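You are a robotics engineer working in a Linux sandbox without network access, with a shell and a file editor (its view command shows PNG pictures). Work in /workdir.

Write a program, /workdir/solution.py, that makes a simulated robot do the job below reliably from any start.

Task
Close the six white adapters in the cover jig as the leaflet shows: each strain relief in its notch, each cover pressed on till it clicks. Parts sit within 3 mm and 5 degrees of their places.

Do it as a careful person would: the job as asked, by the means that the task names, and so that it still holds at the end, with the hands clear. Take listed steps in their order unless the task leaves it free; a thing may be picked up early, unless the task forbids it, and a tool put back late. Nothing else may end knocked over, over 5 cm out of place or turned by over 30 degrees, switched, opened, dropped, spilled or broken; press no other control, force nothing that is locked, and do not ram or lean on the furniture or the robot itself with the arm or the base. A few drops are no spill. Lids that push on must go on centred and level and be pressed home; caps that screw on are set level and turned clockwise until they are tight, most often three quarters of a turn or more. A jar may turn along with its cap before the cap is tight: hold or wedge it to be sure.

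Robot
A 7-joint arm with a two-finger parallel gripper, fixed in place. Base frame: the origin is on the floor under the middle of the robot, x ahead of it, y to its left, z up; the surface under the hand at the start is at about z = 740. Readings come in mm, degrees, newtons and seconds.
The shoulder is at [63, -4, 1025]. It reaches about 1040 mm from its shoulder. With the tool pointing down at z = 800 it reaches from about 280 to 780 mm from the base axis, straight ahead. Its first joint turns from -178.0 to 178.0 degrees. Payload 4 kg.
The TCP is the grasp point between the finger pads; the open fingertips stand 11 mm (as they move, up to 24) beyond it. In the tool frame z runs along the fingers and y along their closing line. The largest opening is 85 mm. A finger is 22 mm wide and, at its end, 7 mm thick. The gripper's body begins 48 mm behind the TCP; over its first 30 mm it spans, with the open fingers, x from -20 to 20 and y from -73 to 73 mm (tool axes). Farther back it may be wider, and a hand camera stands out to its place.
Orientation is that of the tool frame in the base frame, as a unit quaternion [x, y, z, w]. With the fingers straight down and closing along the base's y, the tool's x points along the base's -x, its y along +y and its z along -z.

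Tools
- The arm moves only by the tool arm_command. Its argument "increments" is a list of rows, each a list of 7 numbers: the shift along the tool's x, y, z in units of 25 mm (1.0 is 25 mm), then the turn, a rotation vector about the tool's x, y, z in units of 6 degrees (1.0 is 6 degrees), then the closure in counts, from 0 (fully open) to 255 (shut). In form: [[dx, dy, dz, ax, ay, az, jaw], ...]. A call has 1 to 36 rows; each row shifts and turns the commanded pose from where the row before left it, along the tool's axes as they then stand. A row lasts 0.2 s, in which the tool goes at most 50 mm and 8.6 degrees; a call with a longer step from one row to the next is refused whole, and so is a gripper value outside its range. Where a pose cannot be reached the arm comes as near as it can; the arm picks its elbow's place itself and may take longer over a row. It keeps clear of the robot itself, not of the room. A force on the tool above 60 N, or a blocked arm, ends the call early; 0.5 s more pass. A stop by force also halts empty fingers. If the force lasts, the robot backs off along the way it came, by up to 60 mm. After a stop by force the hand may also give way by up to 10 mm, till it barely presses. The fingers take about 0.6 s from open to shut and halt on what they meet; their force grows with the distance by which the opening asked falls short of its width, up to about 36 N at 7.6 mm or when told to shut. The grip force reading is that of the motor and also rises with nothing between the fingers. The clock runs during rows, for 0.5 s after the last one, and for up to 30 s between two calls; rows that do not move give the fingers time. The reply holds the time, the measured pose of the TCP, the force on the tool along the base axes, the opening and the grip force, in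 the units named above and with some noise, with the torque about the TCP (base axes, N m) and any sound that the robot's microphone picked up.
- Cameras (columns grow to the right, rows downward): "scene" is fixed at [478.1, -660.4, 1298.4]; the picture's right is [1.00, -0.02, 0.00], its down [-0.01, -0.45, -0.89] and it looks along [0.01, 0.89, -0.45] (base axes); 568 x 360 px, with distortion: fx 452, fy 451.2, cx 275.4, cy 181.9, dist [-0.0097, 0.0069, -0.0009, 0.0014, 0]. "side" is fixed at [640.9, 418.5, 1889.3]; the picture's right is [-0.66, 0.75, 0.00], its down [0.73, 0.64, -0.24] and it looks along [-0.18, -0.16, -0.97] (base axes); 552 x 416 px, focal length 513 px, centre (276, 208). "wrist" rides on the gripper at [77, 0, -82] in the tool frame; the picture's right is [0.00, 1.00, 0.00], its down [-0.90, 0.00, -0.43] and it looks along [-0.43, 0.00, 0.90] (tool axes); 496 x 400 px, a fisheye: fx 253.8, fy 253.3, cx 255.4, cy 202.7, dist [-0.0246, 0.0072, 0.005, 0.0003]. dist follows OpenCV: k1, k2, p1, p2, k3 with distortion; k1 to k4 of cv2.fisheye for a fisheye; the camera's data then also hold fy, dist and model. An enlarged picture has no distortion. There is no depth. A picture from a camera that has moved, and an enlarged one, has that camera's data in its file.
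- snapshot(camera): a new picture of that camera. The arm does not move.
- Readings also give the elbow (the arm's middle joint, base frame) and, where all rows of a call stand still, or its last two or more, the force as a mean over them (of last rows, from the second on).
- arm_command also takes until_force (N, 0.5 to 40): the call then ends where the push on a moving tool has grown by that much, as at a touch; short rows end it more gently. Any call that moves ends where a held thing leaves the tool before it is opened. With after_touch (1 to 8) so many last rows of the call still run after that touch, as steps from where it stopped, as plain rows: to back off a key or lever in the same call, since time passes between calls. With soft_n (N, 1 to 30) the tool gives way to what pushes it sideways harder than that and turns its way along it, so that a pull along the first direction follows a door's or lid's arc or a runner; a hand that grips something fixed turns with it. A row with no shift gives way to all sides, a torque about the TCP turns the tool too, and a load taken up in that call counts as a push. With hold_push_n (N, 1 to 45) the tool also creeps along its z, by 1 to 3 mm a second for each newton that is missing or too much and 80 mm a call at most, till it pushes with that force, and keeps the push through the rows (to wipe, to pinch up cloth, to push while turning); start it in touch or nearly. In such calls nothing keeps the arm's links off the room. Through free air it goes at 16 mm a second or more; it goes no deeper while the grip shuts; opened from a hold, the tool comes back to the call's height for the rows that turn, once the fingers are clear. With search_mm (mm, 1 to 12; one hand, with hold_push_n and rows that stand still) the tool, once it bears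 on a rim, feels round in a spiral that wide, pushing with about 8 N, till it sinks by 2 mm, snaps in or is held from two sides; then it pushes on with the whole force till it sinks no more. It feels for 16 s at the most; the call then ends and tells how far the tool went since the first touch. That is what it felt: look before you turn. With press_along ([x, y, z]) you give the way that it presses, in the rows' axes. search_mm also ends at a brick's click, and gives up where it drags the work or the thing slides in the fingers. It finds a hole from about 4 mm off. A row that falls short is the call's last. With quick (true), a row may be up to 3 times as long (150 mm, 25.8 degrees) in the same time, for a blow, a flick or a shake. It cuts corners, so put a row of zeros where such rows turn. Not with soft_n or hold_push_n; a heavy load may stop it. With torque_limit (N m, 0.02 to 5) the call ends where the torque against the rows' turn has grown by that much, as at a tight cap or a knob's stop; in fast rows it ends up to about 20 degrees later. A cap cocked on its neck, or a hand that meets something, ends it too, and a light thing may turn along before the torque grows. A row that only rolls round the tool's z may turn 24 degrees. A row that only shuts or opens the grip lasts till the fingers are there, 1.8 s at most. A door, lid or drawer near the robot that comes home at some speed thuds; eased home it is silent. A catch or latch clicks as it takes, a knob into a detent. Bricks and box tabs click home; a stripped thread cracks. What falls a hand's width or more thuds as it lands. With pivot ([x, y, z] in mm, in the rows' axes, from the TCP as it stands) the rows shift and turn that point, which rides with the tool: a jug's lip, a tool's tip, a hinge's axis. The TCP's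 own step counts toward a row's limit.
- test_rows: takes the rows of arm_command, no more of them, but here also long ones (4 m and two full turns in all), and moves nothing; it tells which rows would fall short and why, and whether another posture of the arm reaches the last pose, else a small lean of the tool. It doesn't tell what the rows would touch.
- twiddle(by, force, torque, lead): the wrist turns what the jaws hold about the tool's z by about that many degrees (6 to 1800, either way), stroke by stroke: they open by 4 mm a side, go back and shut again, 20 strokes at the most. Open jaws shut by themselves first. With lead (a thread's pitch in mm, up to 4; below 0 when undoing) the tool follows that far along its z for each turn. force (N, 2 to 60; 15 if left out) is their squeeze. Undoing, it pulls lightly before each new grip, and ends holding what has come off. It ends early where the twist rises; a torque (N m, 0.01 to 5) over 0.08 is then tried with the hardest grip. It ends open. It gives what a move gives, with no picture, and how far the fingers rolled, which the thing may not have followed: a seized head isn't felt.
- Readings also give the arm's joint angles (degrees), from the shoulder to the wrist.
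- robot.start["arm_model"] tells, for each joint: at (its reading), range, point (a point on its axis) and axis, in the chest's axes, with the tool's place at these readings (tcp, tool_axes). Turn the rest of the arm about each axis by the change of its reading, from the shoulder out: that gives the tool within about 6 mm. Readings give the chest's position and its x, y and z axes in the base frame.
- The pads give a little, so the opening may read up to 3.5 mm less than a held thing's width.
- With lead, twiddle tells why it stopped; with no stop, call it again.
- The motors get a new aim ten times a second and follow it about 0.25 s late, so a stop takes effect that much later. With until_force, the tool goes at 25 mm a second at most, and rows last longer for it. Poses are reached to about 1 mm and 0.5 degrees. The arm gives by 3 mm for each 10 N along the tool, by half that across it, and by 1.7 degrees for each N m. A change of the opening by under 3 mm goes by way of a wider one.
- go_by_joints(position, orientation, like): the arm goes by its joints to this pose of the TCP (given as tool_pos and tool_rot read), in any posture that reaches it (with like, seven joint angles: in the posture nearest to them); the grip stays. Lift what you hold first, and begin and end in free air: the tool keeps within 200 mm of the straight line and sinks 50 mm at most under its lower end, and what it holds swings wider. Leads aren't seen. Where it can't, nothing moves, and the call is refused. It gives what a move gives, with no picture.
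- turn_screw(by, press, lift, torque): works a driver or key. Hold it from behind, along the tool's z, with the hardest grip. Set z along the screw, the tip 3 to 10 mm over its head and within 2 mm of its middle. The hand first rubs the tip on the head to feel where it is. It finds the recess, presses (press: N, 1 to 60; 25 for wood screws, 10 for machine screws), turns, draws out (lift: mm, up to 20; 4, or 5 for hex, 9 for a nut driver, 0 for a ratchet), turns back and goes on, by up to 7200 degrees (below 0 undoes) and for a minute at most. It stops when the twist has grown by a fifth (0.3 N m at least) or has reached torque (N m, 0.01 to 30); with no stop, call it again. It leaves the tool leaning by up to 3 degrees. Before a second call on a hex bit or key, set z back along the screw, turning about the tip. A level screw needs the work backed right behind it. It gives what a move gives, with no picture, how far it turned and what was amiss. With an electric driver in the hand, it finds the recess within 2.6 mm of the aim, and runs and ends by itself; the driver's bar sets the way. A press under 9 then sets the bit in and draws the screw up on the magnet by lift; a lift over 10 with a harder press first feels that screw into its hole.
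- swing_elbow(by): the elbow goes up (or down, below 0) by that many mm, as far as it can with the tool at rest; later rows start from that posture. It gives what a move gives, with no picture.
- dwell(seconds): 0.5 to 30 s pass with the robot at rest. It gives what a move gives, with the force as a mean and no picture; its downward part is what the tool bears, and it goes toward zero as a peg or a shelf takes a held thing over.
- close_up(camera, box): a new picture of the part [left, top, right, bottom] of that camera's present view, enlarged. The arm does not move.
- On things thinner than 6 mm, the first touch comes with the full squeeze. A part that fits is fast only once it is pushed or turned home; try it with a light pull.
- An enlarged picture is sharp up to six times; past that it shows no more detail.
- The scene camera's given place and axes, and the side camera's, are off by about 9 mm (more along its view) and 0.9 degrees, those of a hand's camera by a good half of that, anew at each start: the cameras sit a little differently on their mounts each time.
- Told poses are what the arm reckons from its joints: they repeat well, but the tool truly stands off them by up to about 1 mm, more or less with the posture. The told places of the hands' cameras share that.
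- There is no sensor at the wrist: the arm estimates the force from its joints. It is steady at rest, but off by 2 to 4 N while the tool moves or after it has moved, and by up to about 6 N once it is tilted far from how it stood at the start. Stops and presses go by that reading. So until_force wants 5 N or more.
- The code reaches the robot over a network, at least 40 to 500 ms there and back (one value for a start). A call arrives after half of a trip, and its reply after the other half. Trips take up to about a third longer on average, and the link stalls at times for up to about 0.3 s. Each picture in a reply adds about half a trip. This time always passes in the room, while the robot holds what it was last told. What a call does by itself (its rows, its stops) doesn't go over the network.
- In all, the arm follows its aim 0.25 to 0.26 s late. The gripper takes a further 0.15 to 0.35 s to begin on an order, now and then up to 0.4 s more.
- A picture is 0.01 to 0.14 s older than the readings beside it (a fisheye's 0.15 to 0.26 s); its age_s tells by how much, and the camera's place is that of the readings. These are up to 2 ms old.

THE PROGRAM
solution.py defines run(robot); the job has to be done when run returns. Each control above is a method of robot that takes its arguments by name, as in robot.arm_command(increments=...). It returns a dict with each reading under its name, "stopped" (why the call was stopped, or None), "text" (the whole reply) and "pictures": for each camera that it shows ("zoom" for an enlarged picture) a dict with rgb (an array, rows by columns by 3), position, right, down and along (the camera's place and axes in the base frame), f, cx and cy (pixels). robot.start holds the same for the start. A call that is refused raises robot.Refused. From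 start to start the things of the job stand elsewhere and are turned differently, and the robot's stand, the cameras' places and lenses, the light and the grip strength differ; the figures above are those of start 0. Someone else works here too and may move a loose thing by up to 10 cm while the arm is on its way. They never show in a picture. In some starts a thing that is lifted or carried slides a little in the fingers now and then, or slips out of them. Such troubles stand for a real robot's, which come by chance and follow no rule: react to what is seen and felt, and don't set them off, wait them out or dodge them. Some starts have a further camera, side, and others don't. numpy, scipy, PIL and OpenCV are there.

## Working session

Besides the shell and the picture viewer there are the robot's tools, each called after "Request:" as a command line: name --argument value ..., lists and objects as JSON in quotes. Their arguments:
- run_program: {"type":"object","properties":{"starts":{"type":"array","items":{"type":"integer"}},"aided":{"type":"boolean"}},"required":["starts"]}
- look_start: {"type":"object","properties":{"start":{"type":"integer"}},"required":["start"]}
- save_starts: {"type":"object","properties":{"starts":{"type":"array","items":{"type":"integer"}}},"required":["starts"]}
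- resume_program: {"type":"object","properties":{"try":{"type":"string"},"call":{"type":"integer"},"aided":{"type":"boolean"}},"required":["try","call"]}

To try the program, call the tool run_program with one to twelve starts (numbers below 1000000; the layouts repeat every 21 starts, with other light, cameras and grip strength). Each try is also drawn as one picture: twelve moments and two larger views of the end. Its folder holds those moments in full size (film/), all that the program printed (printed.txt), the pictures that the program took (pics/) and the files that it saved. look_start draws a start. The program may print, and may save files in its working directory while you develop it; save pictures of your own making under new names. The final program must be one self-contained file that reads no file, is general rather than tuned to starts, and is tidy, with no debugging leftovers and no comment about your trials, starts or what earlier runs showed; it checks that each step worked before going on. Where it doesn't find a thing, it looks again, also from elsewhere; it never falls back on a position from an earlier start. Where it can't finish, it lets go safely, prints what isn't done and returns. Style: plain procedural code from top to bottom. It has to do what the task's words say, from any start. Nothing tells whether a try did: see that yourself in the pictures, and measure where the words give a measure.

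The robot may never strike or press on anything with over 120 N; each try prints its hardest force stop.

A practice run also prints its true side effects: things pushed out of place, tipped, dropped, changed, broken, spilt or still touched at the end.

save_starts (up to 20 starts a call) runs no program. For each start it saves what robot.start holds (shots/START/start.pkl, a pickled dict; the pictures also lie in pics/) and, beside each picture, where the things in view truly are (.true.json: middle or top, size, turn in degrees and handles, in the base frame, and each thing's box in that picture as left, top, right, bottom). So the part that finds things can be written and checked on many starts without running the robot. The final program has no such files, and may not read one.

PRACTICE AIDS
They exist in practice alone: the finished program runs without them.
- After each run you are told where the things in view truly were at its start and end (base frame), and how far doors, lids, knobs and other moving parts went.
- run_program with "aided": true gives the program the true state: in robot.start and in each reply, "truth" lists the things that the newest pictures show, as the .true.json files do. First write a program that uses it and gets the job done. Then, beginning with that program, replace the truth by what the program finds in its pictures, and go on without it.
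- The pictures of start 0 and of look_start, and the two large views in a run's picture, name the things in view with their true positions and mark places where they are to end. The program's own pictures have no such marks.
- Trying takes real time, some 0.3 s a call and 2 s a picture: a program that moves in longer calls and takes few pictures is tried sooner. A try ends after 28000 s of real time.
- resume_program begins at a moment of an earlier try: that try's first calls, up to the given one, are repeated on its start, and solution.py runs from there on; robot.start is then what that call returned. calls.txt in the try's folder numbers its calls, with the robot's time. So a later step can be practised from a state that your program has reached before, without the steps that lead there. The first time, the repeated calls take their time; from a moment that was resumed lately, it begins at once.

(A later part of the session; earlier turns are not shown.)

```bash
cd /workdir; cat > my/wires.py <<'EOF'
import sys,pickle,numpy as np,cv2
rows=[]; size=int(sys.argv[1]); key=sys.argv[2]
for d in sys.argv[3:]:
    L=pickle.load(open(d+'/log.pkl','rb')); ims=[]
    for v in L:
        if 'tag' in v and v['tag'][1].startswith(key):
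            im=cv2.resize(np.ascontiguousarray(v['rgb'][...,::-1]),(size,size),interpolation=cv2.INTER_AREA)
            im=(255*(im/255.)**0.8).astype(np.uint8)
            cv2.putText(im,f"{d.split('start')[1].strip('/')}: v{v['n']} a{v['tag'][0]} {v['tag'][1]}",(3,14),0,0.45,(0,255,255),1); ims.append(im)
    if ims: rows.append(ims)
n=max(map(len,rows))
cv2.imwrite('my/a.png',np.vstack([np.hstack(r+[r[0]*0]*(n-len(r))) for r in rows]))
EOF
python3 my/wires.py 260 wire runs/027*; grep -A14 'seat_relief.*-4[0-9]\.' runs/027_start3/printed.txt | cut -c1-170 | head -60; grep -B6 -A4 'squarely' runs/027_start3/printed.txt | cut -c1-170;  grep -A12 'put_cover_on.*t=502' runs/027_start8/printed.txt | cut -c1-170
```

```text
== seat_relief ([13.32 -0 -21.85 -0 0 0], [-4.18 -44.35 -0.14 0.02 0 0], 7) t=147.3 call 94
press ([-68.5 -60.67 39.11 0.02 -0 0], 7, 0.7) -> 2.86
== lay_relief_down ([13.32 -0 -21.85 -0 0 0], [-4.18 -44.35 -0.14 0.02 0 0]) t=159.0 call 98
Setback: a strain relief caught on its way into the notch
== fit_relief (4) t=169.6 call 103
fit_adapter  -> ([-3.7 -130.39 0.13 0.02 0 0], [], 0.0145)
measure_adapter (4) -> [-3.7 -130.39 0.13 0.02 0 0]
match_relief (view32, [-54.69 -146.71 17.53 0.02 -0 0], 3.5, 16, -10, 15) -> (0, [-64.69 -146.71 17.53 0.02 -0 0])
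match_relief (view32, [-72.69 -146.71 4.98 0.02 0 0], 28, 180, -6, 24) -> (0.963, [-75.62 -143.33 4.98 -9.48 -0 0])
== pick_relief ([-75.62 -143.33 4.98 -9.48 -0 0]) t=173.0 call 107
pick_relief ([-75.62 -143.33 4.98 -9.48 -0 0]) -> [12.99 0 -20.41 -0 -0 0]
== seat_relief ([12.99 0 -20.41 -0 -0 0], [-3.7 -130.39 0.13 0.02 0 0], 7) t=181.9 call 112
press ([-67.69 -146.71 37.94 0.02 -0 0], 7, 0.7) -> 0.933
@ 4 gauge [ 0.  -0.8  0.4  1.4  0.9 -1.4] view 34 [-58.5 -16.4  16.4] yaw 2 tilt 2
== fit_relief (5) t=202.5 call 124
--
== seat_relief ([13.16 0 -20.84 0 0 -0], [-4.08 -44.5 -0.11 0.05 0 0], 7) t=248.8 call 154
press ([-68.23 -60.85 38.12 0.05 -0 0], 7, 0.7) -> 0.0499
@ 3 gauge [-0.  -1.   0.4 -0.3 -3.9  1.1] view 44 [-59.  -16.7  17.7] yaw 0 tilt 5
@ 3 wire 1
== pick_relief ([-55.07 -61.89 17.7 -0.23 -0 0]) t=269.5 call 166
pick_relief ([-55.07 -61.89 17.7 -0.23 -0 0]) -> [12.48 0 -24.17 0 0 0]
== lay_relief_down ([12.48 0 -24.17 0 0 0], [-4.08 -44.5 -0.11 0.05 0 0]) t=278.2 call 171
fit_adapter  -> ([-4.86 -45.59 -0.09 -0.04 0 0], [], 0.0055)
measure_adapter (3) -> [-4.86 -45.59 -0.09 -0.04 0 0]
match_relief (view47, [-55.87 -61.85 17.31 -0.04 -0 0], 3.5, 16, -10, 15) -> (0, [-65.87 -61.84 17.31 -0.04 -0 0])
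match_relief (view47, [-73.87 -61.84 4.76 -0.04 0 0], 28, 180, -6, 24) -> (0.921, [-70.67 -61.11 4.76 3.46 -0 0])
== pick_relief ([-70.67 -61.11 4.76 3.46 -0 0]) t=290.7 call 179
pick_relief ([-70.67 -61.11 4.76 3.46 -0 0]) -> [12.95 0 -22 0 0 0]
== seat_relief ([12.95 0 -22 0 0 0], [-4.86 -45.59 -0.09 -0.04 0 0], 4.5) t=299.9 call 184
press ([-68.83 -61.84 39.31 -0.04 -0 0], 7, 0.7) -> 2.76
== lay_relief_down ([12.95 0 -22 0 0 0], [-4.86 -45.59 -0.09 -0.04 0 0]) t=311.1 call 188
Setback: the hand did not get where it should (None)
== fit_relief (3) t=320.3 call 192
Setback: adapter 4 was not found in its place
== survey (1) t=326.2 call 199
measure_cover ([-175.85 375.31 11 66 -0 0]) -> [-176.54 374.89 10.83 66.68 -0 -0]
measure_cover ([-45.13 355.48 11 120 -0 0]) -> [-44.87 355.1 10.33 122.52 0 0]
measure_cover ([122.14 373.36 11 150 -0 0]) -> [123.8 373.26 10.27 149.45 0 0]
survey (1) -> ([-176.54 374.89 10.83 66.68 -0 -0], [-44.87 355.1 10.33 122.52 0 0], [123.8 373.26 10.27 149.45 0 0])
fit_adapter  -> ([-5.55 212.69 -0.14 0.44 0 0], [], 0.0158)
measure_adapter (0) -> [-5.55 212.69 -0.14 0.44 0 0]
== pick_cover ([-176.54 374.89 10.83 66.68 -0 -0], [0 0 5.02 0 -0 0]) t=335.2 call 208
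measure_cover ([-176.54 374.89 10.83 66.68 -0 -0]) -> [-175.97 374.59 11.15 66.75 -0 -0]
measure_cover ([66.95 -631.44 39 96 -0 0]) -> None
survey (-1) -> ([-11.85 -391.42 10.33 -74.16 0 -0], [-167.11 -365.74 11.12 159.51 0 0], [207.12 -424.57 10.3 -42.42 -0 -0])
fit_adapter  -> ([-4.03 -216.88 0.08 0.53 0 0], [], 0.0243)
measure_adapter (5) -> [-4.03 -216.88 0.08 0.53 0 0]
== pick_cover ([-167.11 -365.74 11.12 159.51 0 0], [0 0 5.02 0 -0 0]) t=483.2 call 299
measure_cover ([-167.11 -365.74 11.12 159.51 0 0]) -> [-166.34 -366 11.4 159.53 -0 0]
Setback: the fingers did not close squarely on a cover
Setback: the hand did not get where it should (None)
== survey (0) t=501.5 call 307
measure_cover ([-272.44 -61.25 11 -90 -0 0]) -> None
survey (0) -> ()
== put_cover_on ([0.44 0 -5.68 -0.25 0.24 0], 3) t=502.7 call 335
measure_cover ([-3.37 -44.4 70.59 -0.42 0.07 0.19], 8, 0, (0, -5)) -> [-3.59 -43.82 70.52 -0.38 -0.01 0.75]
press ([-3.25 -44.34 43.63 -0.02 -0.16 -0.55], 8) -> 1.34
press ([-3.25 -44.34 43.63 -0.02 -0.16 -0.55], 22, 1) -> 0.843
== confirm_cover (3) t=520.7 call 343
measure_cover ([-3.05 -43.82 37.87 -0.24 -0 0]) -> [1.76 -43.92 38.85 -0.46 -2.36 -0.22]
Setback: the cover of adapter 4 does not click
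== survey (0) t=523.5 call 346
measure_cover ([3.26 -45.47 25 0 -0 0]) -> [1.35 -44.34 38.73 -0.41 -2.36 0.07]
survey (0) -> ([1.35 -44.34 38.73 -0.41 -2.36 0.07])
free_spot  -> [-100 -340 11 0 0 0]
== shift_cover ([1.35 -44.34 38.73 -0.41 -2.36 0.07], [0 0 5.02 0 -0 0], [-100 -340 11 0 0 0]) t=528.2 call 351
== pick_cover ([1.35 -44.34 38.73 -0.41 -2.36 0.07], [0 0 5.02 0 -0 0]) t=528.2 call 351
```

View /workdir/my/a.png

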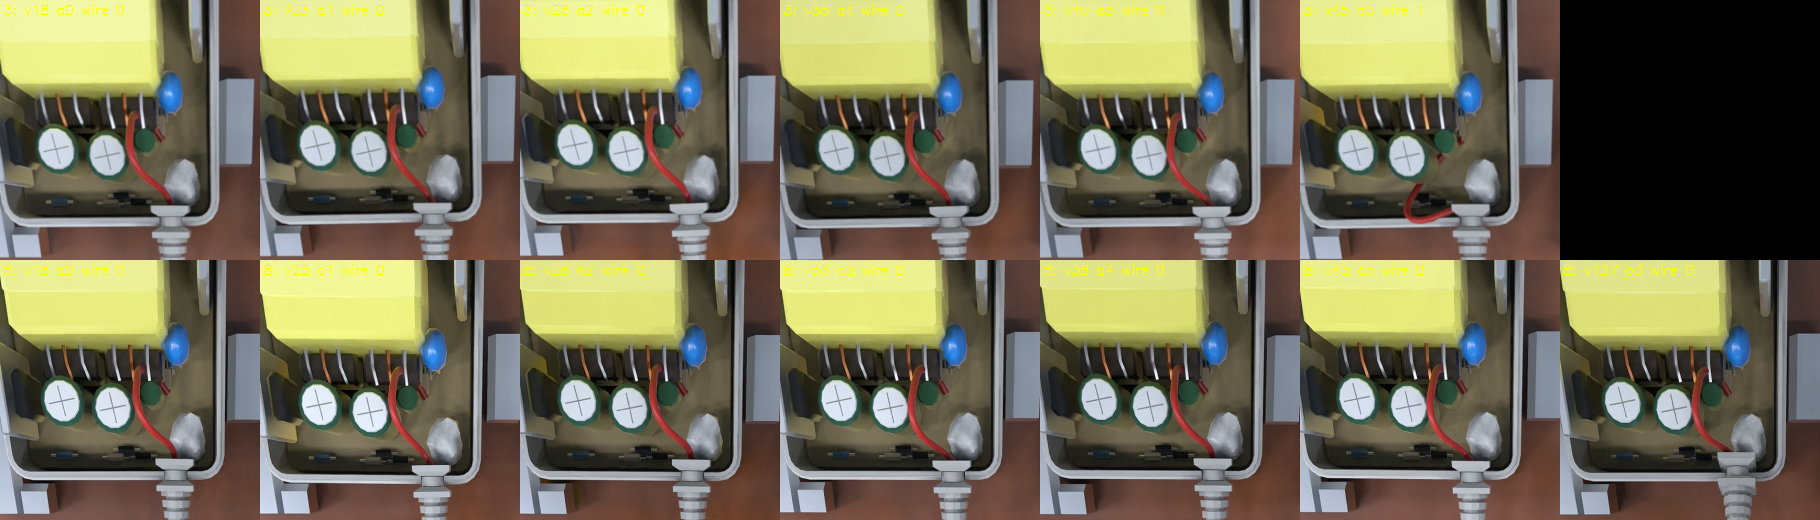

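```bash
cd /workdir; wc -l src/*.py; sed -n 1,420p src/main.py
```

```text
    31 src/gauge.py
    70 src/harness.py
  1104 src/main.py
  1025 src/main_v1.py
    60 src/x1.py
    21 src/x2.py
    29 src/x3.py
    31 src/x4.py
    30 src/x5.py
    18 src/x6.py
    20 src/xlib.py
  2439 total
"""Close the six adapters in the cover jig: first all strain reliefs, then all covers.

Lengths are in mm, angles in degrees. A pose is [x, y, z, heading, tilt, roll].
Poses are reckoned in the jig's frame: its origin is the middle of the plate's top,
x points toward the leaflet, y to the left and z up. Each part has its x toward the
end that faces the leaflet when it is fitted. The hand has its origin at the TCP,
x toward its camera and z toward the wrist; a tilt leans the fingertips forward.
"""
import itertools
import re

import cv2
import numpy as np
from scipy.optimize import least_squares
from scipy.spatial.transform import Rotation

# The jig and what stands round it.
TABLE_IN_BASE = 740.0
TABLE = -8.0
PITCH = 86.0
LEAFLET_WIDTH, LEAFLET_HEIGHT, LEAFLET_LEAN = 420.0, 297.0, 20.0

# An adapter, from the middle of its foot. The bright capacitor tops serve as marks.
TRANSFORMER = np.array([-9.5, 2.7, 32.0])
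MARKS = np.array([[-34.62, 10.55, 25.4], [-36.04, -1.7, 25.4], [23, 22, 21.3], [10, 22, 21.3]])
MARK_RADII = (4.25, 4.25, 2.3, 2.3)
RELIEF_SEAT = np.array([-51.0, -16.3, 17.4, 0, 0, 0])
COVER_SEAT = np.array([0.0, 0.0, 37.7, 0, 0, 0])

# A strain relief, from the middle of its groove: places along it and its half widths there.
RELIEF_OUTLINE = ((-17.6, -16.7, -5.5, -5.4, -3.9, -3.85, -2.4, -1.2, 1.2, 2.4, 3.85),
                  (2.1, 2.5, 3.7, 4.2, 4.2, 4.85, 4.85, 2.8, 2.8, 4.85, 4.85))
FLANGE = 4.85

# Its way from beside the wall over it into the notch. The lead keeps any bend it is given,
# and would hold the relief askew if it were lifted any higher.
RELIEF_HOP = np.array([[-7, 0, 8.5, 0, 0, 0], [0, 0, 8.5, 0, 0, 0], [0, 0, 2, 0, 0, 0]], float)

# A cover, from the middle of its top. Boxes are (back, front, half width).
COVER_LENGTH, COVER_WIDTH, COVER_HEIGHT = 104.0, 58.0, 19.0
LABEL = (-11.0, 39.0, 18.0)
BARCODE = (-8.0, 0.0, 14.5)
CARRY_HEIGHT = 74.0

# The arm and the hand.
SHOULDER_IN_BASE = np.array([60.0, 0.0, 1025.0])
UPPER_ARM, FOREARM, HAND_LENGTH = 420.8, 314.4, 309.5
FLIP = np.array([0.0, 0, 0, 0, 0, 180])
JAW_OPEN, JAW_COVER, JAW_RELIEF, JAW_SHUT = 0, 20, 195, 255
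COVER_OPENING = 79.0
TILTS = (0, 8, 16, 22, 28, 33, 38, 43, 48)

state = {}


class Setback(Exception):
    """A step did not go as it should."""


# ---------------------------------------------------------------- poses

def make(x=0.0, y=0.0, z=0.0, heading=0.0, tilt=0.0, roll=0.0):
    return np.array([x, y, z, heading, tilt, roll], float)


def wrap(angle):
    return (angle + 180.0) % 360.0 - 180.0


def axes(pose):
    angles = (pose[..., 3:] * [1, -1, 1]).reshape(-1, 3)
    return Rotation.from_euler("ZYX", angles, degrees=True).as_matrix().reshape(pose.shape[:-1] + (3, 3))


def pose_from(position, matrix):
    angles = Rotation.from_matrix(matrix.reshape(-1, 3, 3)).as_euler("ZYX", degrees=True)
    return np.concatenate([position, angles.reshape(np.shape(position)) * [1, -1, 1]], -1)


def join(outer, inner):
    """The pose of something that has the pose inner within the frame outer."""
    matrix = axes(outer)
    return pose_from(outer[..., :3] + (matrix @ inner[..., :3, None])[..., 0], matrix @ axes(inner))


def inverse(pose):
    matrix = axes(pose).T
    return pose_from(-matrix @ pose[:3], matrix)


def within(frame, pose):
    return join(inverse(frame), pose)


def placed(pose, points):
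    return pose[:3] + np.asarray(points, float) @ axes(pose).T


def raised(pose, by):
    return pose + make(z=by)


def at_height(pose, z):
    return raised(pose, z - pose[2])


def apart(a, b):
    return np.hypot(a[0] - b[0], a[1] - b[1])


def lean(pose):
    return np.degrees(np.arccos(np.clip(axes(pose)[2, 2], -1, 1)))


def shoulder():
    return placed(inverse(state["jig"]), SHOULDER_IN_BASE)


def azimuth(pose):
    x, y, _ = shoulder()
    return np.degrees(np.arctan2(pose[1] - y, pose[0] - x))


def between(start, goal, step=40.0, swing=7.5):
    """Poses after start up to goal, turning the way that keeps the wrist off its stop."""
    start, goal = start.copy(), goal.copy()
    for pose in (start, goal):
        pose[3] = azimuth(pose) + wrap(pose[3] - azimuth(pose))
    change = goal - start
    count = max(1, np.linalg.norm(change[:3]) / step, np.linalg.norm(change[3:]) / swing)
    return start + np.linspace(0, 1, int(np.ceil(count)) + 1)[1:, None] * change


# ---------------------------------------------------------------- room for the arm

def tip_reach(opening):
    """How far the fingertips stand beyond the TCP."""
    return np.sqrt(57.5 ** 2 - (opening / 2 - 5.6) ** 2) - 33.0


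def hand_balls(opening, held=None):
    """The hand, and a cover held at that pose, as balls (x, y, z, radius)."""
    tip, half = -tip_reach(opening), opening / 2
    balls = [(0, 0, 65, 25), (80, 0, 88, 28), (0, 0, HAND_LENGTH, 55)]
    balls += [(0, 0, z, 42) for z in range(115, 270, 35)]
    for side in (-1, 1):
        balls += [(x, side * (half + 3.5), tip + z, 4) for x in (-8, 0, 8) for z in (4, 12)]
        balls += [(0, side * (half + 5), tip + 30, 13), (0, side * (half + 14), tip + 55, 17),
                  (0, side * 50, 63, 23), (-44, side * 8, 72, 16), (55, side * 20, 143, 32)]
    if held is not None:
        corners = [(x, y, -9.5) for x in (-44, 0, 44) for y in (-21, 21)]
        balls += [(*point, 10) for point in placed(held, corners)]
    return np.array(balls, float)


def obstacles(covers=()):
    """What stands on the table, as boxes (pose of the middle, half sizes)."""
    boxes = [(make(-11, 0, -4), (86, 263, 4)), (make(state["wall"] + 100, 0, 0), (100, 2000, 2000))]
    for adapter in state["adapters"]:
        boxes += [(raised(adapter, 19), (52, 29, 19)), (raised(adapter, 5), (60, 39, 5))]
    behind = make(100, 0, LEAFLET_HEIGHT / 2 - 50)
    boxes.append((join(state["leaflet"], behind), (100, state["leaflet width"] / 2, LEAFLET_HEIGHT / 2 + 50)))
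    for cover in covers:
        boxes.append((join(cover, make(z=-COVER_HEIGHT / 2)), (COVER_LENGTH / 2, COVER_WIDTH / 2, COVER_HEIGHT / 2)))
    return boxes


def distance_to(boxes, points):
    nearest = np.full(points.shape[:-1], np.inf)
    for pose, half in boxes:
        beyond = np.abs((points - pose[:3]) @ axes(pose)) - half
        distance = np.linalg.norm(np.maximum(beyond, 0), axis=-1) + np.minimum(beyond.max(-1), 0)
        nearest = np.minimum(nearest, distance)
    return nearest


def angle_about(axis, start, end):
    return np.degrees(np.arctan2((np.cross(start, end) * axis).sum(-1), (start * end).sum(-1)))


def slack(poses, balls, boxes):
    """For each hand pose the least margin of reach, wrist joints and clearance; below 0 it won't do."""
    matrix = axes(poses)
    wrist = poses[:, :3] + HAND_LENGTH * matrix[:, :, 2]
    out = wrist - shoulder()
    span = np.linalg.norm(out, axis=1)
    out /= span[:, None]
    hinge = np.cross([0, 0, 1], out)
    hinge /= np.linalg.norm(hinge, axis=1)[:, None]
    bend = np.arccos(np.clip((FOREARM ** 2 + span ** 2 - UPPER_ARM ** 2) / (2 * FOREARM * span), -1, 1))
    forearm = np.cos(bend)[:, None] * out + np.sin(bend)[:, None] * np.cross(hinge, out)
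    fingers = -matrix[:, :, 2]
    wrist_hinge = np.cross(forearm, fingers)
    wrist_bend = np.degrees(np.arccos(np.clip((forearm * fingers).sum(1), -1, 1)))
    margins = [UPPER_ARM + FOREARM - 10 - span, span - 270, wrist_bend - 12, 112 - wrist_bend,
               150 - np.abs(angle_about(forearm, hinge, wrist_hinge)),
               160 - np.abs(angle_about(fingers, wrist_hinge, matrix[:, :, 1]))]
    centres = poses[:, None, :3] + balls[:, :3] @ matrix.transpose(0, 2, 1)
    arm = wrist[:, None] - np.array([60, 120, 180])[:, None] * forearm[:, None]
    margins += [(distance_to(boxes, centres) - balls[:, 3] - 4).min(1), (distance_to(boxes, arm) - 55).min(1),
                (centres[..., 2] - balls[:, 3] - TABLE - 1).min(1)]
    return np.min(margins, 0)


def route(start, goal, covers=(), held=None):
    """Waypoints that go up, across and down to goal, and the least margin on the way across."""
    first, last = (at_height(pose, max(pose[2], CARRY_HEIGHT)) for pose in (start, goal))
    detours = [[]]
    for height in sorted({first[2], last[2]}, reverse=True):
        level = [at_height(first, height), at_height(last, height)]
        detours.append(level)
        for back, tilt in itertools.product((0, -70), (90, 30, 15, 0) if held is None else (90,)):
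            drawn_in = [make(min(p[0], back), *p[1:4], min(p[4], tilt), p[5]) for p in level]
            detours += [drawn_in[:1], drawn_in[1:], drawn_in]
    balls, boxes = hand_balls(85.0 if held is None else COVER_WIDTH, held), obstacles(covers)
    best = None
    for detour in detours:
        way = [first, *detour, last]
        margin = slack(np.vstack([between(a, b, 20.0) for a, b in zip(way, way[1:])]), balls, boxes).min()
        if best is None or margin > best[1] + 1:
            best = way + [goal], margin
        if margin >= 0:
            break
    return best


# ---------------------------------------------------------------- moving

def note(reply):
    """Keep the newest readings, and whether the last sound was a latch taking or springing open."""
    if "tool_pos" in reply:
        tool = pose_from(reply["tool_pos"], Rotation.from_quat(reply["tool_rot"]).as_matrix())
        state["hand"] = join(tool, FLIP)
        state["opening"] = reply["grip_width"]
    heard = " ".join(line for line in reply["text"].splitlines() if line.startswith("heard"))
    for sound in re.findall("snap|click|pop", heard):
        state["latched"] = sound != "pop"
    return reply


def hand():
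    return within(state["jig"], state["hand"])


def move(goals, step=40.0, still=1, force=None):
    """Go through the goals in straight lines. Returns why the arm stopped early, or None."""
    rows, here = [], hand()
    for goal in goals:
        if np.abs(within(here, goal)).max() < 0.2:
            continue
        for pose in between(here, goal, step):
            change = within(join(here, FLIP), join(pose, FLIP))
            spin = Rotation.from_matrix(axes(change)).as_rotvec(degrees=True)
            rows.append([*(change[:3] / 25), *(spin / 6)])
            here = pose
        rows.append([0] * 6)
    rows = [[*map(float, row), state["jaw"]] for row in rows + [[0] * 6] * still]
    guard = {} if force is None else {"until_force": force}
    for first in range(0, len(rows), 36):
        reply = note(state["robot"].arm_command(increments=rows[first:first + 36], **guard))
        if reply["stopped"]:
            return reply["stopped"]
    return None


def go(goals, step=40.0, force=None):
    """A move that has to arrive."""
    stopped = move(goals, step, force=force)
    if np.linalg.norm(hand()[:3] - goals[-1][:3]) > (2 if stopped else 8):
        raise Setback(f"the hand did not get where it should ({stopped})")


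def travel(goal, held=None):
    way, margin = route(hand(), goal, state["loose covers"], held)
    if margin < -12:
        raise Setback("there is no free way for the hand")
    go(way, 40.0 if held is None else 30.0)


def sink(goal, heights):
    """Come down to goal by way of these heights over it; each stage takes out the last one's error."""
    for height in heights:
        go([raised(goal, height)], 4.0, force=9)


def press(goal, force, step=1.5):
    """Go down toward goal and past it till the hand pushes that hard. Returns its height over goal."""
    move([raised(goal, -force / 2 - 2)], step, still=0, force=force)
    return hand()[2] - goal[2]


def grip(jaw):
    state["jaw"] = jaw
    move([], still=2)


def holding():
    return state["jaw"] == JAW_SHUT and state["opening"] > 3


def rise():
    go([at_height(hand(), max(hand()[2] + 10, CARRY_HEIGHT + 10))], 20.0)


def take_posture(pose):
    """Go by the joints to pose, elbow up and wrist untwisted."""
    robot = state["robot"]
    tool = join(join(state["jig"], pose), FLIP)
    aim = {"position": tool[:3].tolist(), "orientation": Rotation.from_matrix(axes(tool)).as_quat().tolist()}
    try:
        note(robot.go_by_joints(like=[float(wrap(azimuth(pose) + state["jig"][3])), 10, 0, 95, 0, 75, 0], **aim))
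    except robot.Refused:
        go([pose])


def let_go():
    """Set down whatever is held, open the fingers and lift the hand."""
    if holding():
        move([at_height(hand(), TABLE)], 3.0, still=0, force=7)
        grip(JAW_COVER if state["opening"] > 20 else JAW_RELIEF)
    rise()


# ---------------------------------------------------------------- seeing

def view_of(picture):
    matrix = np.column_stack([picture["right"], picture["down"], picture["along"]])
    return dict(picture, told=pose_from(picture["position"], matrix))


def snapshot():
    return view_of(note(state["robot"].snapshot(camera="wrist"))["pictures"]["wrist"])


def close_up(centre, radius):
    """An enlarged wrist picture of the place within radius of centre."""
    wide = dict(state["wrist"], told=join(state["hand"], state["eye"]))
    rim = project(wide, centre[:3] + radius * np.array([[1, 0, 0], [-1, 0, 0], [0, 1, 0], [0, -1, 0]]))
    half = int(np.clip(np.ptp(rim, axis=0).max() / 2, 41, 150))
    size = np.array(wide["rgb"].shape[1::-1])
    u, v = np.clip((rim.min(0) + rim.max(0)) / 2, half, size - half).astype(int).tolist()
    reply = state["robot"].close_up(camera="wrist", box=[u - half, v - half, u + half, v + half])
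    return view_of(note(reply)["pictures"]["zoom"])


def camera(view, mount=None):
    return join(within(state["jig"], view["told"]), state["mount"] if mount is None else mount)


def project(view, points, mount=None):
    eye = camera(view, mount)
    x, y, z = np.moveaxis((points - eye[:3]) @ axes(eye), -1, 0)
    if view.get("model") == "fisheye":
        radius = np.maximum(np.hypot(x, y), 1e-9)
        angle = np.minimum(np.arctan2(radius, z), 1.6)
        scale = angle * np.polyval([*view["dist"][::-1], 1], angle ** 2) / radius
    else:
        scale = 1 / np.maximum(z, 1e-3)
    return np.stack([view["cx"] + view["f"] * x * scale, view["cy"] + view.get("fy", view["f"]) * y * scale], -1)


def sample(image, pixels):
    pixels = np.clip(pixels, -9, 9999).astype(np.float32)
    return cv2.remap(image, pixels[..., 0], pixels[..., 1], cv2.INTER_LINEAR)


def grid(half_x, half_y, cell):
    """Points of a plane, x growing along the columns and y along the rows."""
    x, y = (np.arange(-int(half / cell), int(half / cell) + 1) * cell for half in (half_x, half_y))
    return np.stack(np.broadcast_arrays(x[None], y[:, None], 0.0), -1)


def whiteness(view):
    return view["rgb"].min(2).astype(np.float32)


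def greyness(view):
    """Bright where there is no colour, in light and in shade alike."""
    rgb = cv2.GaussianBlur(view["rgb"].astype(np.float32), (0, 0), 0.8) + 6
    return np.clip(255 - 800 * np.abs(np.log(rgb[..., 1] / rgb[..., 0])), 0, 255)


def likeness(patch, template):
    """Correlation of template with patch; a faint checker keeps blank parts from scoring."""
    checker = (np.indices(patch.shape).sum(0) % 2 * 12).astype(np.float32)
    return cv2.matchTemplate(patch + checker, template.astype(np.float32), cv2.TM_CCOEFF_NORMED)


def vertex(before, peak, after):
    return 0.5 * (before - after) / np.minimum(before - 2 * peak + after, -1e-9)


def search(view, image, template, cell, pose, reach, headings=(0,), least=0.4):
    """Where template shows in the plane of pose, within reach of it: (score, pose), best first."""
    half = np.array(template.shape[::-1]) // 2
    size = reach + cell * (np.hypot(*half) + 1)
    patch = sample(image, project(view, placed(pose, grid(size, size, cell))))
    middle = patch.shape[0] // 2
    hits = []
    for heading in headings:
        spin = cv2.getRotationMatrix2D((middle, middle), float(heading), 1)
        score = likeness(cv2.warpAffine(patch, spin, patch.shape), template)
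        peaks = (score == cv2.dilate(score, np.ones((9, 9)))) & (score > least)
        for v, u in np.argwhere(peaks[1:-1, 1:-1]) + 1:
            shift = ([u + vertex(*score[v, u - 1:u + 2]), v + vertex(*score[v - 1:v + 2, u])] + half - middle) * cell
            if np.hypot(*shift) <= reach:
                hits.append((float(score[v, u]), heading, shift))
    found = []
    for score, heading, shift in sorted(hits, key=lambda hit: -hit[0])[:400]:
        hit = join(join(pose, make(heading=heading)), make(*shift))
        if all(apart(hit, other) > cell * half.min() * 1.5 for _, other in found):
            found.append((score, hit))
    return found


def camera_over(pose, height):
    """The hand pose that puts the camera at that height straight over pose."""
    eye = join(state["eye"], state["mount"])
    return join(make(*pose[:2], height, pose[3]), make(*-eye[:3]))
```

```bash
cd /workdir; sed -n 420,800p src/main.py
```

```text
# ---------------------------------------------------------------- the jig

def colours(view, points):
    return np.moveaxis(sample(view["rgb"], project(view, points)).astype(np.float32), -1, 0)


def longest_row(centres):
    best = []
    for pair in itertools.permutations(centres, 2):
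        row = list(pair)
        if abs(apart(*pair) - PITCH) > 14:
            continue
        while len(row) < 6:
            expected = row[-1] + (row[-1] - row[0]) / (len(row) - 1)
            nearest = min(centres, key=lambda centre: apart(centre, expected))
            if apart(nearest, expected) > 14:
                break
            row.append(nearest)
        best = max(best, row, key=len)
    return np.array(best)


def transformer_row(view):
    """The longest evenly spaced row of yellow transformers in the picture, as points of the base frame."""
    cell = 3.0
    points = grid(1000, 1000, cell) + [0, 0, TABLE_IN_BASE - TABLE + TRANSFORMER[2]]
    red, green, blue = colours(view, placed(inverse(state["jig"]), points))
    yellowness = cv2.GaussianBlur(np.minimum(red, green) - blue - np.abs(red - green), (0, 0), 1.3)
    rows = []
    for level in (50, 35, 24, 16):
        yellow = cv2.morphologyEx((yellowness > level).astype(np.uint8), cv2.MORPH_OPEN, np.ones((6, 6), np.uint8))
        _, _, stats, centres = cv2.connectedComponentsWithStats(yellow)
        areas = stats[:, cv2.CC_STAT_AREA] * cell ** 2
        rows.append(longest_row(points[0, 0, :2] + centres[(areas > 600) & (areas < 3500)] * cell))
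    return max(rows, key=len)


def set_jig(row, height):
    """Lay the jig's frame on a row of transformers; the leads are on the robot's side."""
    middle, along = row.mean(0), row[-1] - row[0]
    ahead = np.array([along[1], -along[0]])
    ahead *= np.sign(ahead @ (middle - SHOULDER_IN_BASE[:2]))
    state["jig"] = join(make(*middle, height, np.degrees(np.arctan2(ahead[1], ahead[0]))), make(*-TRANSFORMER[:2]))
    state["adapters"] = [make(y=PITCH * (2.5 - index)) for index in range(6)]


def lookout(direction):
    """A high hand pose near the robot, in that direction from its shoulder."""
    return join(make(*(shoulder() + [0, 0, 35]), direction), make(380))


def find_jig():
    """Find the whole row of adapters and return the picture from above that shows it."""
    plate = TABLE_IN_BASE - TABLE
    rows = [transformer_row(view_of(picture)) for picture in state["robot"].start["pictures"].values()]
    row = max(rows, key=len)
    go([np.r_[lookout(azimuth(hand()))[:3], hand()[3:]]])
    for direction in (azimuth(row.mean(0)) if len(row) else 0, 0, 50, -50, 100, -100):
        state["jig"] = make()
        take_posture(lookout(direction))
        if len(row) < 3:
            row = transformer_row(snapshot())
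        for _ in range(3):
            if len(row) < 3:
                break
            set_jig(row, plate)
            go([make(-70, 0, 230, 0, 22)])
            view = snapshot()
            row = transformer_row(view)
            if len(row) == 6:
                set_jig(row, plate)
                return view
        row = []
    raise Setback("the jig with its six adapters was not found")


def find_leaflet(view):
    """Fit the leaflet's lower outline; if it doesn't show, keep a wide place free for it."""
    half = LEAFLET_WIDTH / 2
    edges = [((0, y, 0), (0, 0, 4)) for y in np.linspace(-half + 8, half - 8, 16)]
    edges += [((0, side * half, z), (0, -side * 4, 0)) for side in (-1, 1) for z in np.linspace(8, 110, 8)]
    points, inward = np.array(edges, float).transpose(1, 0, 2)
    poses = np.array([make(x, y, TABLE, heading, -LEAFLET_LEAN) for x in range(78, 190, 3)
                      for y in range(-90, 91, 4) for heading in np.arange(-9, 9.1, 1.5)])
    image, turned = whiteness(view), axes(poses).transpose(0, 2, 1)
    inside, outside = (sample(image, project(view, poses[:, None, :3] + (points + way * inward) @ turned))
                       for way in (1, -1))
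    contrast = ((inside - outside) / (inside + outside + 20)).mean(1)
    if contrast.max() > 0.2:
        state["leaflet"], state["leaflet width"] = poses[contrast.argmax()], LEAFLET_WIDTH + 10


def find_marks(view, adapter, reach):
    """The pixels of the capacitor tops of an adapter that stands within reach of that pose, or None."""
    image, cell = whiteness(view), 0.2
    found = []
    for mark, radius in zip(MARKS, MARK_RADII):
        disc = np.clip((radius - np.linalg.norm(grid(radius + 1.2, radius + 1.2, cell), axis=-1)) / 0.4, -1, 1)
        found.append([hit[:3] for _, hit in search(view, image, disc, cell, join(adapter, make(*mark)), reach, least=0.8)])
    choices = np.array(list(itertools.product(*found))).reshape(-1, len(MARKS), 3)
    spreads = np.ptp(choices - placed(adapter, MARKS), axis=1).max(1)
    return project(view, choices[spreads.argmin()]) if (spreads < 4).any() else None


def fit_adapter(sightings, adapter, mount=None):
    """Fit the adapter's pose to the marks seen, and the camera's mount too if one is given."""
    def misfit(values):
        points, tried = placed(make(*values[:4]), MARKS), None if mount is None else values[4:]
        errors = [(project(view, points, tried) - marks).ravel() * 160 / view["f"] for view, marks in sightings]
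        return np.concatenate(errors + ([] if mount is None else [tried / [80, 80, 80, 8, 8, 8]]))

    fit = least_squares(misfit, np.r_[adapter[:4], [] if mount is None else mount], loss="soft_l1", f_scale=0.2)
    return make(*fit.x[:4]), fit.x[4:], np.sqrt(np.mean(fit.fun ** 2))


def calibrate_camera():
    """Look at one adapter from all round to learn how the camera sits. Returns the plate's height."""
    adapter, sightings, state["mount"] = state["adapters"][2], [], make()
    centre = make(*MARKS.mean(0))
    # Heading, tilt and roll of the hand, how far back from its axis the camera looks, and how far away it is.
    for heading, tilt, roll, back, distance in (
            (0, 0, 0, 5, 230), (0, 0, 0, 25, 160), (0, 0, 22, 15, 170), (80, 0, 0, 5, 160), (80, 24, 0, 25, 170),
            (0, 0, 0, 0, 140), (-80, 24, 0, 25, 170), (-80, 0, 0, 5, 160), (0, 0, -22, 15, 170)):
        target = join(adapter, centre)
        sight = join(make(*state["eye"][:3]), make(-distance * np.sin(np.radians(back)), 0, -distance * np.cos(np.radians(back))))
        pose = join(make(*target[:3], heading, tilt, roll), inverse(sight))
        if route(hand(), pose)[1] < 0:
            continue
        go([pose])
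        view = close_up(target, 55 if sightings else 70)
        marks = find_marks(view, adapter, 20)
        if marks is not None:
            sightings.append((view, marks))
            adapter, state["mount"], error = fit_adapter(sightings, adapter, state["mount"])
    if len(sightings) < 6 or error > 0.3:
        raise Setback("the hand camera could not be calibrated")
    return state["jig"][2] + adapter[2]


def measure_adapter(index):
    for aside, height in ((0, 175), (25, 200), (-25, 230)):
        adapter = state["adapters"][index]
        centre = join(adapter, make(*MARKS.mean(0)))
        travel(camera_over(join(centre, make(10, aside)), height))
        view = close_up(centre, 50)
        marks = find_marks(view, adapter, 9)
        if marks is not None:
            adapter, _, error = fit_adapter([(view, marks)], adapter)
            if error < 0.25 and abs(adapter[2]) < 3:
                state["adapters"][index] = adapter
                return adapter
    raise Setback(f"adapter {index + 1} was not found in its place")


def survey_jig():
    overview = find_jig()
    height = calibrate_camera()
    row = transformer_row(overview)
    if len(row) == 6:
        set_jig(row, height)
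    find_leaflet(overview)


# ---------------------------------------------------------------- strain reliefs

def relief_template(cell, middle, length):
    """The silhouette of that stretch of a relief, seen from above."""
    x, y, _ = np.moveaxis(grid(length / 2, 7.5, cell), -1, 0)
    half = np.interp(x + middle, *RELIEF_OUTLINE, left=1.4, right=-1)
    return cv2.GaussianBlur(np.clip((half - np.abs(y)) / cell + 0.5, 0, 1), (0, 0), 0.2 / cell)


def match_relief(view, pose, reach, swing, middle, length):
    """(score, pose) of the relief that shows best near pose."""
    image, score, pose = greyness(view), 0.0, join(pose, make(middle))
    for cell, step in ((0.4, 4.0), (0.125, 0.5)):
        hits = search(view, image, relief_template(cell, middle, length), cell, pose, reach,
                      np.arange(-swing, swing + 0.1, step))
        if not hits:
            return 0.0, pose
        (score, pose), reach, swing = hits[0], 1.5, 5
    return score, join(pose, make(-middle))


def relief_edges(view, seat):
    """Places along a seated relief's outer part, and its middle and half width there against the brown plate."""
    cell = 0.08
    points = grid(9, 11, cell) + [-10.5, 0, 0]
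    red, green, _ = colours(view, placed(seat, points))
    redness = cv2.GaussianBlur((red - green) / (red + green + 10), (0, 0), 1.0)
    white, brown = np.percentile(redness, (10, 60))
    share = np.clip(((brown + white) / 2 - redness) / max(brown - white, 0.01) * 3 + 0.5, 0, 1)
    _, labels, stats, _ = cv2.connectedComponentsWithStats((share > 0.05).astype(np.uint8))
    stats[0, cv2.CC_STAT_AREA] = 0
    share *= labels == stats[:, cv2.CC_STAT_AREA].argmax()
    return points[0, :, 0], (share * points[..., 1]).sum(0) / np.maximum(share.sum(0), 1), share.sum(0) * cell / 2


def gauge_relief(adapter):
    """How a relief at the notch stands off its seat, from a look from either side; None if it isn't there."""
    seat = join(adapter, RELIEF_SEAT)
    lines, slopes, spans, places = [], [], [], []
    for aside in (50, -50):
        travel(camera_over(join(seat, make(-3, aside)), 150))
        view = close_up(join(seat, make(-8)), 18)
        x, middle, half = relief_edges(view, seat)
        ribs, flange = (x > -16) & (x < -6), (x > -6) & (x < -2)
        if abs(half[ribs].mean() - 3.3) > 0.6:
            return None
        eye = within(seat, camera(view))
        slopes.append(eye[1] / eye[2])
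        lines.append(np.polyfit(x[ribs], middle[ribs], 1))
        spans.append(np.percentile((middle + half)[flange], 85) - np.percentile((middle - half)[flange], 15))
        places.append(x[flange][cv2.GaussianBlur(half, (0, 0), 5).ravel()[flange].argmax()] + 3.25)
    (heading, y), (tilt, z) = np.linalg.solve(np.c_[[1, 1], np.negative(slopes)], lines)
    roll = (spans[0] - spans[1]) / (2 * FLANGE * (2 - slopes[0] + slopes[1]))
    return make(np.mean(places), y, z, *np.degrees([heading, tilt, roll]))


def find_relief(adapter):
    """The pose of this adapter's relief, and whether it is at the notch rather than on the plate."""
    seat = join(adapter, RELIEF_SEAT)
    lying = at_height(join(seat, make(-18)), adapter[2] + FLANGE)
    for ahead, aside, radius in ((0, 0, 28), (-8, 18, 48), (-8, -18, 48), (-35, 0, 60)):
        travel(camera_over(join(lying, make(ahead, aside)), 170))
        view = close_up(join(lying, make(ahead)), radius)
        score, relief = match_relief(view, seat, 3.5, 16, -10, 15)
        other, loose = match_relief(view, lying, min(radius, 42), 180, -6, 24)
        if score > 0.8 and score > other - 0.05:
            return relief, True
        if other > 0.78:
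            return loose, False
    raise Setback("a strain relief was not found")


def pinched_side(adapter):
    """Where the red wire lies over a wall, so that the cover would pinch it: 1 left, -1 right of the notch, else 0."""
    travel(camera_over(join(adapter, make(-50, -27)), 160))
    centre = make(-36, -9, 20)
    points = placed(centre, grid(17, 21, 0.2))
    red, green, _ = colours(close_up(join(adapter, centre), 25), placed(adapter, points))
    beyond = np.abs(points[..., :2]) - [COVER_LENGTH / 2 - 7, COVER_WIDTH / 2 - 7]
    depth = 7 - np.linalg.norm(np.maximum(beyond, 0), axis=-1)
    aside = points[..., 1] - RELIEF_SEAT[1]
    on_wall = (green + 10 < 0.52 * (red + 10)) & (depth > 0.8) & (depth < 3) & (np.abs(aside) > 4)
    return int(np.sign(aside[on_wall].mean())) if on_wall.sum() > 50 else 0


def sits_rightly(error, limit):
    angle = np.degrees(Rotation.from_matrix(axes(error)).magnitude())
    return angle < limit and np.hypot(*error[1:3]) < 2


def pick_relief(relief):
    """Take a relief by the sides of its outer flange. Returns its pose in the hand."""
    grasp = join(relief, make(-13.3, 0, tip_reach(2 * FLANGE) - 2.8))
    state["jaw"] = JAW_RELIEF
    travel(raised(grasp, 34))
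    sink(grasp, (10, 4, 0))
    held = within(hand(), relief) * [1, 0, 1, 0, 0, 0]
    grip(JAW_SHUT)
    if not 6.5 < state["opening"] < 11.5:
        grip(JAW_RELIEF)
        raise Setback("the fingers missed a strain relief")
    return held


def seat_relief(held, adapter, aside):
    """Bring the held relief into its notch; if it catches, lay it down on the plate again.

    It first goes low to the wall, by aside to the right of the notch. That feeds the wire
    through the notch, so that it arches up and to the left inside, clear of the walls.
    """
    seat = join(adapter, RELIEF_SEAT)
    feed = np.array([make(-20, -aside, -8), make(-7.5, -0.7 * aside, -7)])
    goal, way = join(seat, inverse(held)), join(join(seat, np.vstack([feed, RELIEF_HOP])), inverse(held))
    go([raised(hand(), 3), way[0]], 4.0)
    go(way[1:4], 2.0)
    if not holding():
        raise Setback("a strain relief slipped out of the fingers")
    if move(way[4:], 1.0, force=9) or press(goal, 7, 0.7) > 1.5:
        lay_relief_down(held, adapter)
        raise Setback("a strain relief caught on its way into the notch")
    grip(JAW_RELIEF)
    rise()


def lay_relief_down(held, adapter):
    """Draw the held relief back till its wire is straight, and set it on the plate."""
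    way = [join(join(adapter, RELIEF_SEAT + make(x, 0, z)), inverse(held)) for x, z in ((-7, 10), (-21, 4), (-21, -8))]
    go([at_height(hand(), way[0][2]), *way], 3.0)
    let_go()


def fit_relief(index):
    """Seat this adapter's relief, again if need be, till it is seen to sit rightly with its wire clear."""
    aside = 7.0
    for limit in (3.5, 3.5, 4.0, 4.5):
        adapter = measure_adapter(index)
        relief, at_notch = find_relief(adapter)
        if not at_notch:
            seat_relief(pick_relief(relief), adapter, aside)
        error = gauge_relief(adapter)
        if error is None:
            continue
        side = pinched_side(adapter)
        if sits_rightly(error, limit) and not side:
            return state["reliefs fitted"].add(index)
        aside -= 2.5 * side
        lay_relief_down(pick_relief(join(adapter, RELIEF_SEAT + error * [0, 1, 1, 1, 0, 0])), adapter)
    raise Setback(f"the strain relief of adapter {index + 1} does not sit rightly")


# ---------------------------------------------------------------- finding covers

def cover_template(cell):
    x, y, _ = np.moveaxis(grid(COVER_LENGTH / 2 + 6, COVER_WIDTH / 2 + 6, cell), -1, 0)
    template = np.full(x.shape, 0.25)
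    for (back, front, half), shade in (((-52, 52, 29), 1.0), (LABEL, 0.55), (BARCODE, 0.75)):
        template[(x >= back) & (x <= front) & (np.abs(y) <= half)] = shade
    return cv2.GaussianBlur(template, (0, 0), 0.8)


def fit_label(view, cover, free):
    """Fit the first so many values of a cover's pose to its label's edges; None if they aren't there."""
    back, front, half = LABEL
    edges = [((x, side * half, 0), (0, side, 0)) for side in (-1, 1) for x in np.linspace(back + 2, front - 2, 20)]
    edges += [((x, y, 0), (side, 0, 0)) for x, side in ((back, -1), (front, 1)) for y in np.linspace(2 - half, half - 2, 15)]
    points, outward = np.array(edges, float).transpose(1, 0, 2)
    image, cover = np.log(whiteness(view) + 15), cover.copy()
    for span in (3.0, 2.0, 1.0):
        offsets = np.linspace(-span, span, 41)
        lines = project(view, placed(cover, points[:, None] + offsets[:, None] * outward[:, None]))
        slope = cv2.GaussianBlur(np.gradient(sample(image, lines), axis=1), (0, 1), 2.5)
        each, best = np.arange(len(points)), slope[:, 1:-1].argmax(1) + 1
        step = (lines[:, -1] - lines[:, 0]) / 40
        seen = lines[each, best] + step * np.clip(vertex(*(slope[each, best + k] for k in (-1, 0, 1))), -1, 1)[:, None]
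        along = project(view, placed(cover, points + np.cross(outward, [0, 0, 1]))) - lines[:, 20]
        normal = along[:, ::-1] * [1, -1] / (along ** 2).sum(1)[:, None]

        def misfit(values):
            return ((project(view, placed(np.r_[values, cover[free:]], points)) - seen) * normal).sum(1)

        fit = least_squares(misfit, cover[:free], loss="cauchy", f_scale=span / 8)
        cover[:free] = fit.x
    rise_across = slope.sum(1)
    return cover if np.mean((np.abs(fit.fun) < 0.3) & (rise_across > 0.08)) > 0.7 else None


def measure_cover(guess, reach=12, swing=8, heights=(0,)):
    """The pose of the cover near guess, from an enlarged picture; None if there is none."""
    view = close_up(guess, 60 + reach)
    eye = join(hand(), state["eye"])[:3]
    hits = []
    for height in heights:
        plane = guess + make(*(eye - guess[:3]) * height / (eye[2] - guess[2]))
        hits += search(view, whiteness(view), cover_template(1.0), 1.0, plane, reach, np.arange(-swing, swing + 1, 4))
    for _, hit in sorted(hits, key=lambda hit: -hit[0])[:4]:
        for start in (hit, join(hit, make(heading=180))):
            cover = fit_label(view, start, 6)
            if cover is None:
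                continue
            if abs(cover[2] - TABLE - COVER_HEIGHT) < 4 and lean(cover) < 5:
                level = fit_label(view, cover * [1, 1, 1, 1, 0, 0], 4)
                cover = cover if level is None else level
            return cover
    return None


def on_adapter(cover):
    """The index of the adapter that this cover sits on about rightly, or None."""
    for index, adapter in enumerate(state["adapters"]):
        error = within(join(adapter, COVER_SEAT), cover)
        if np.hypot(*error[:2]) < 2.2 and abs(error[2]) < 3.5 and abs(error[3]) < 2.5 and lean(error) < 4:
            return index
    return None


def survey(side):
```

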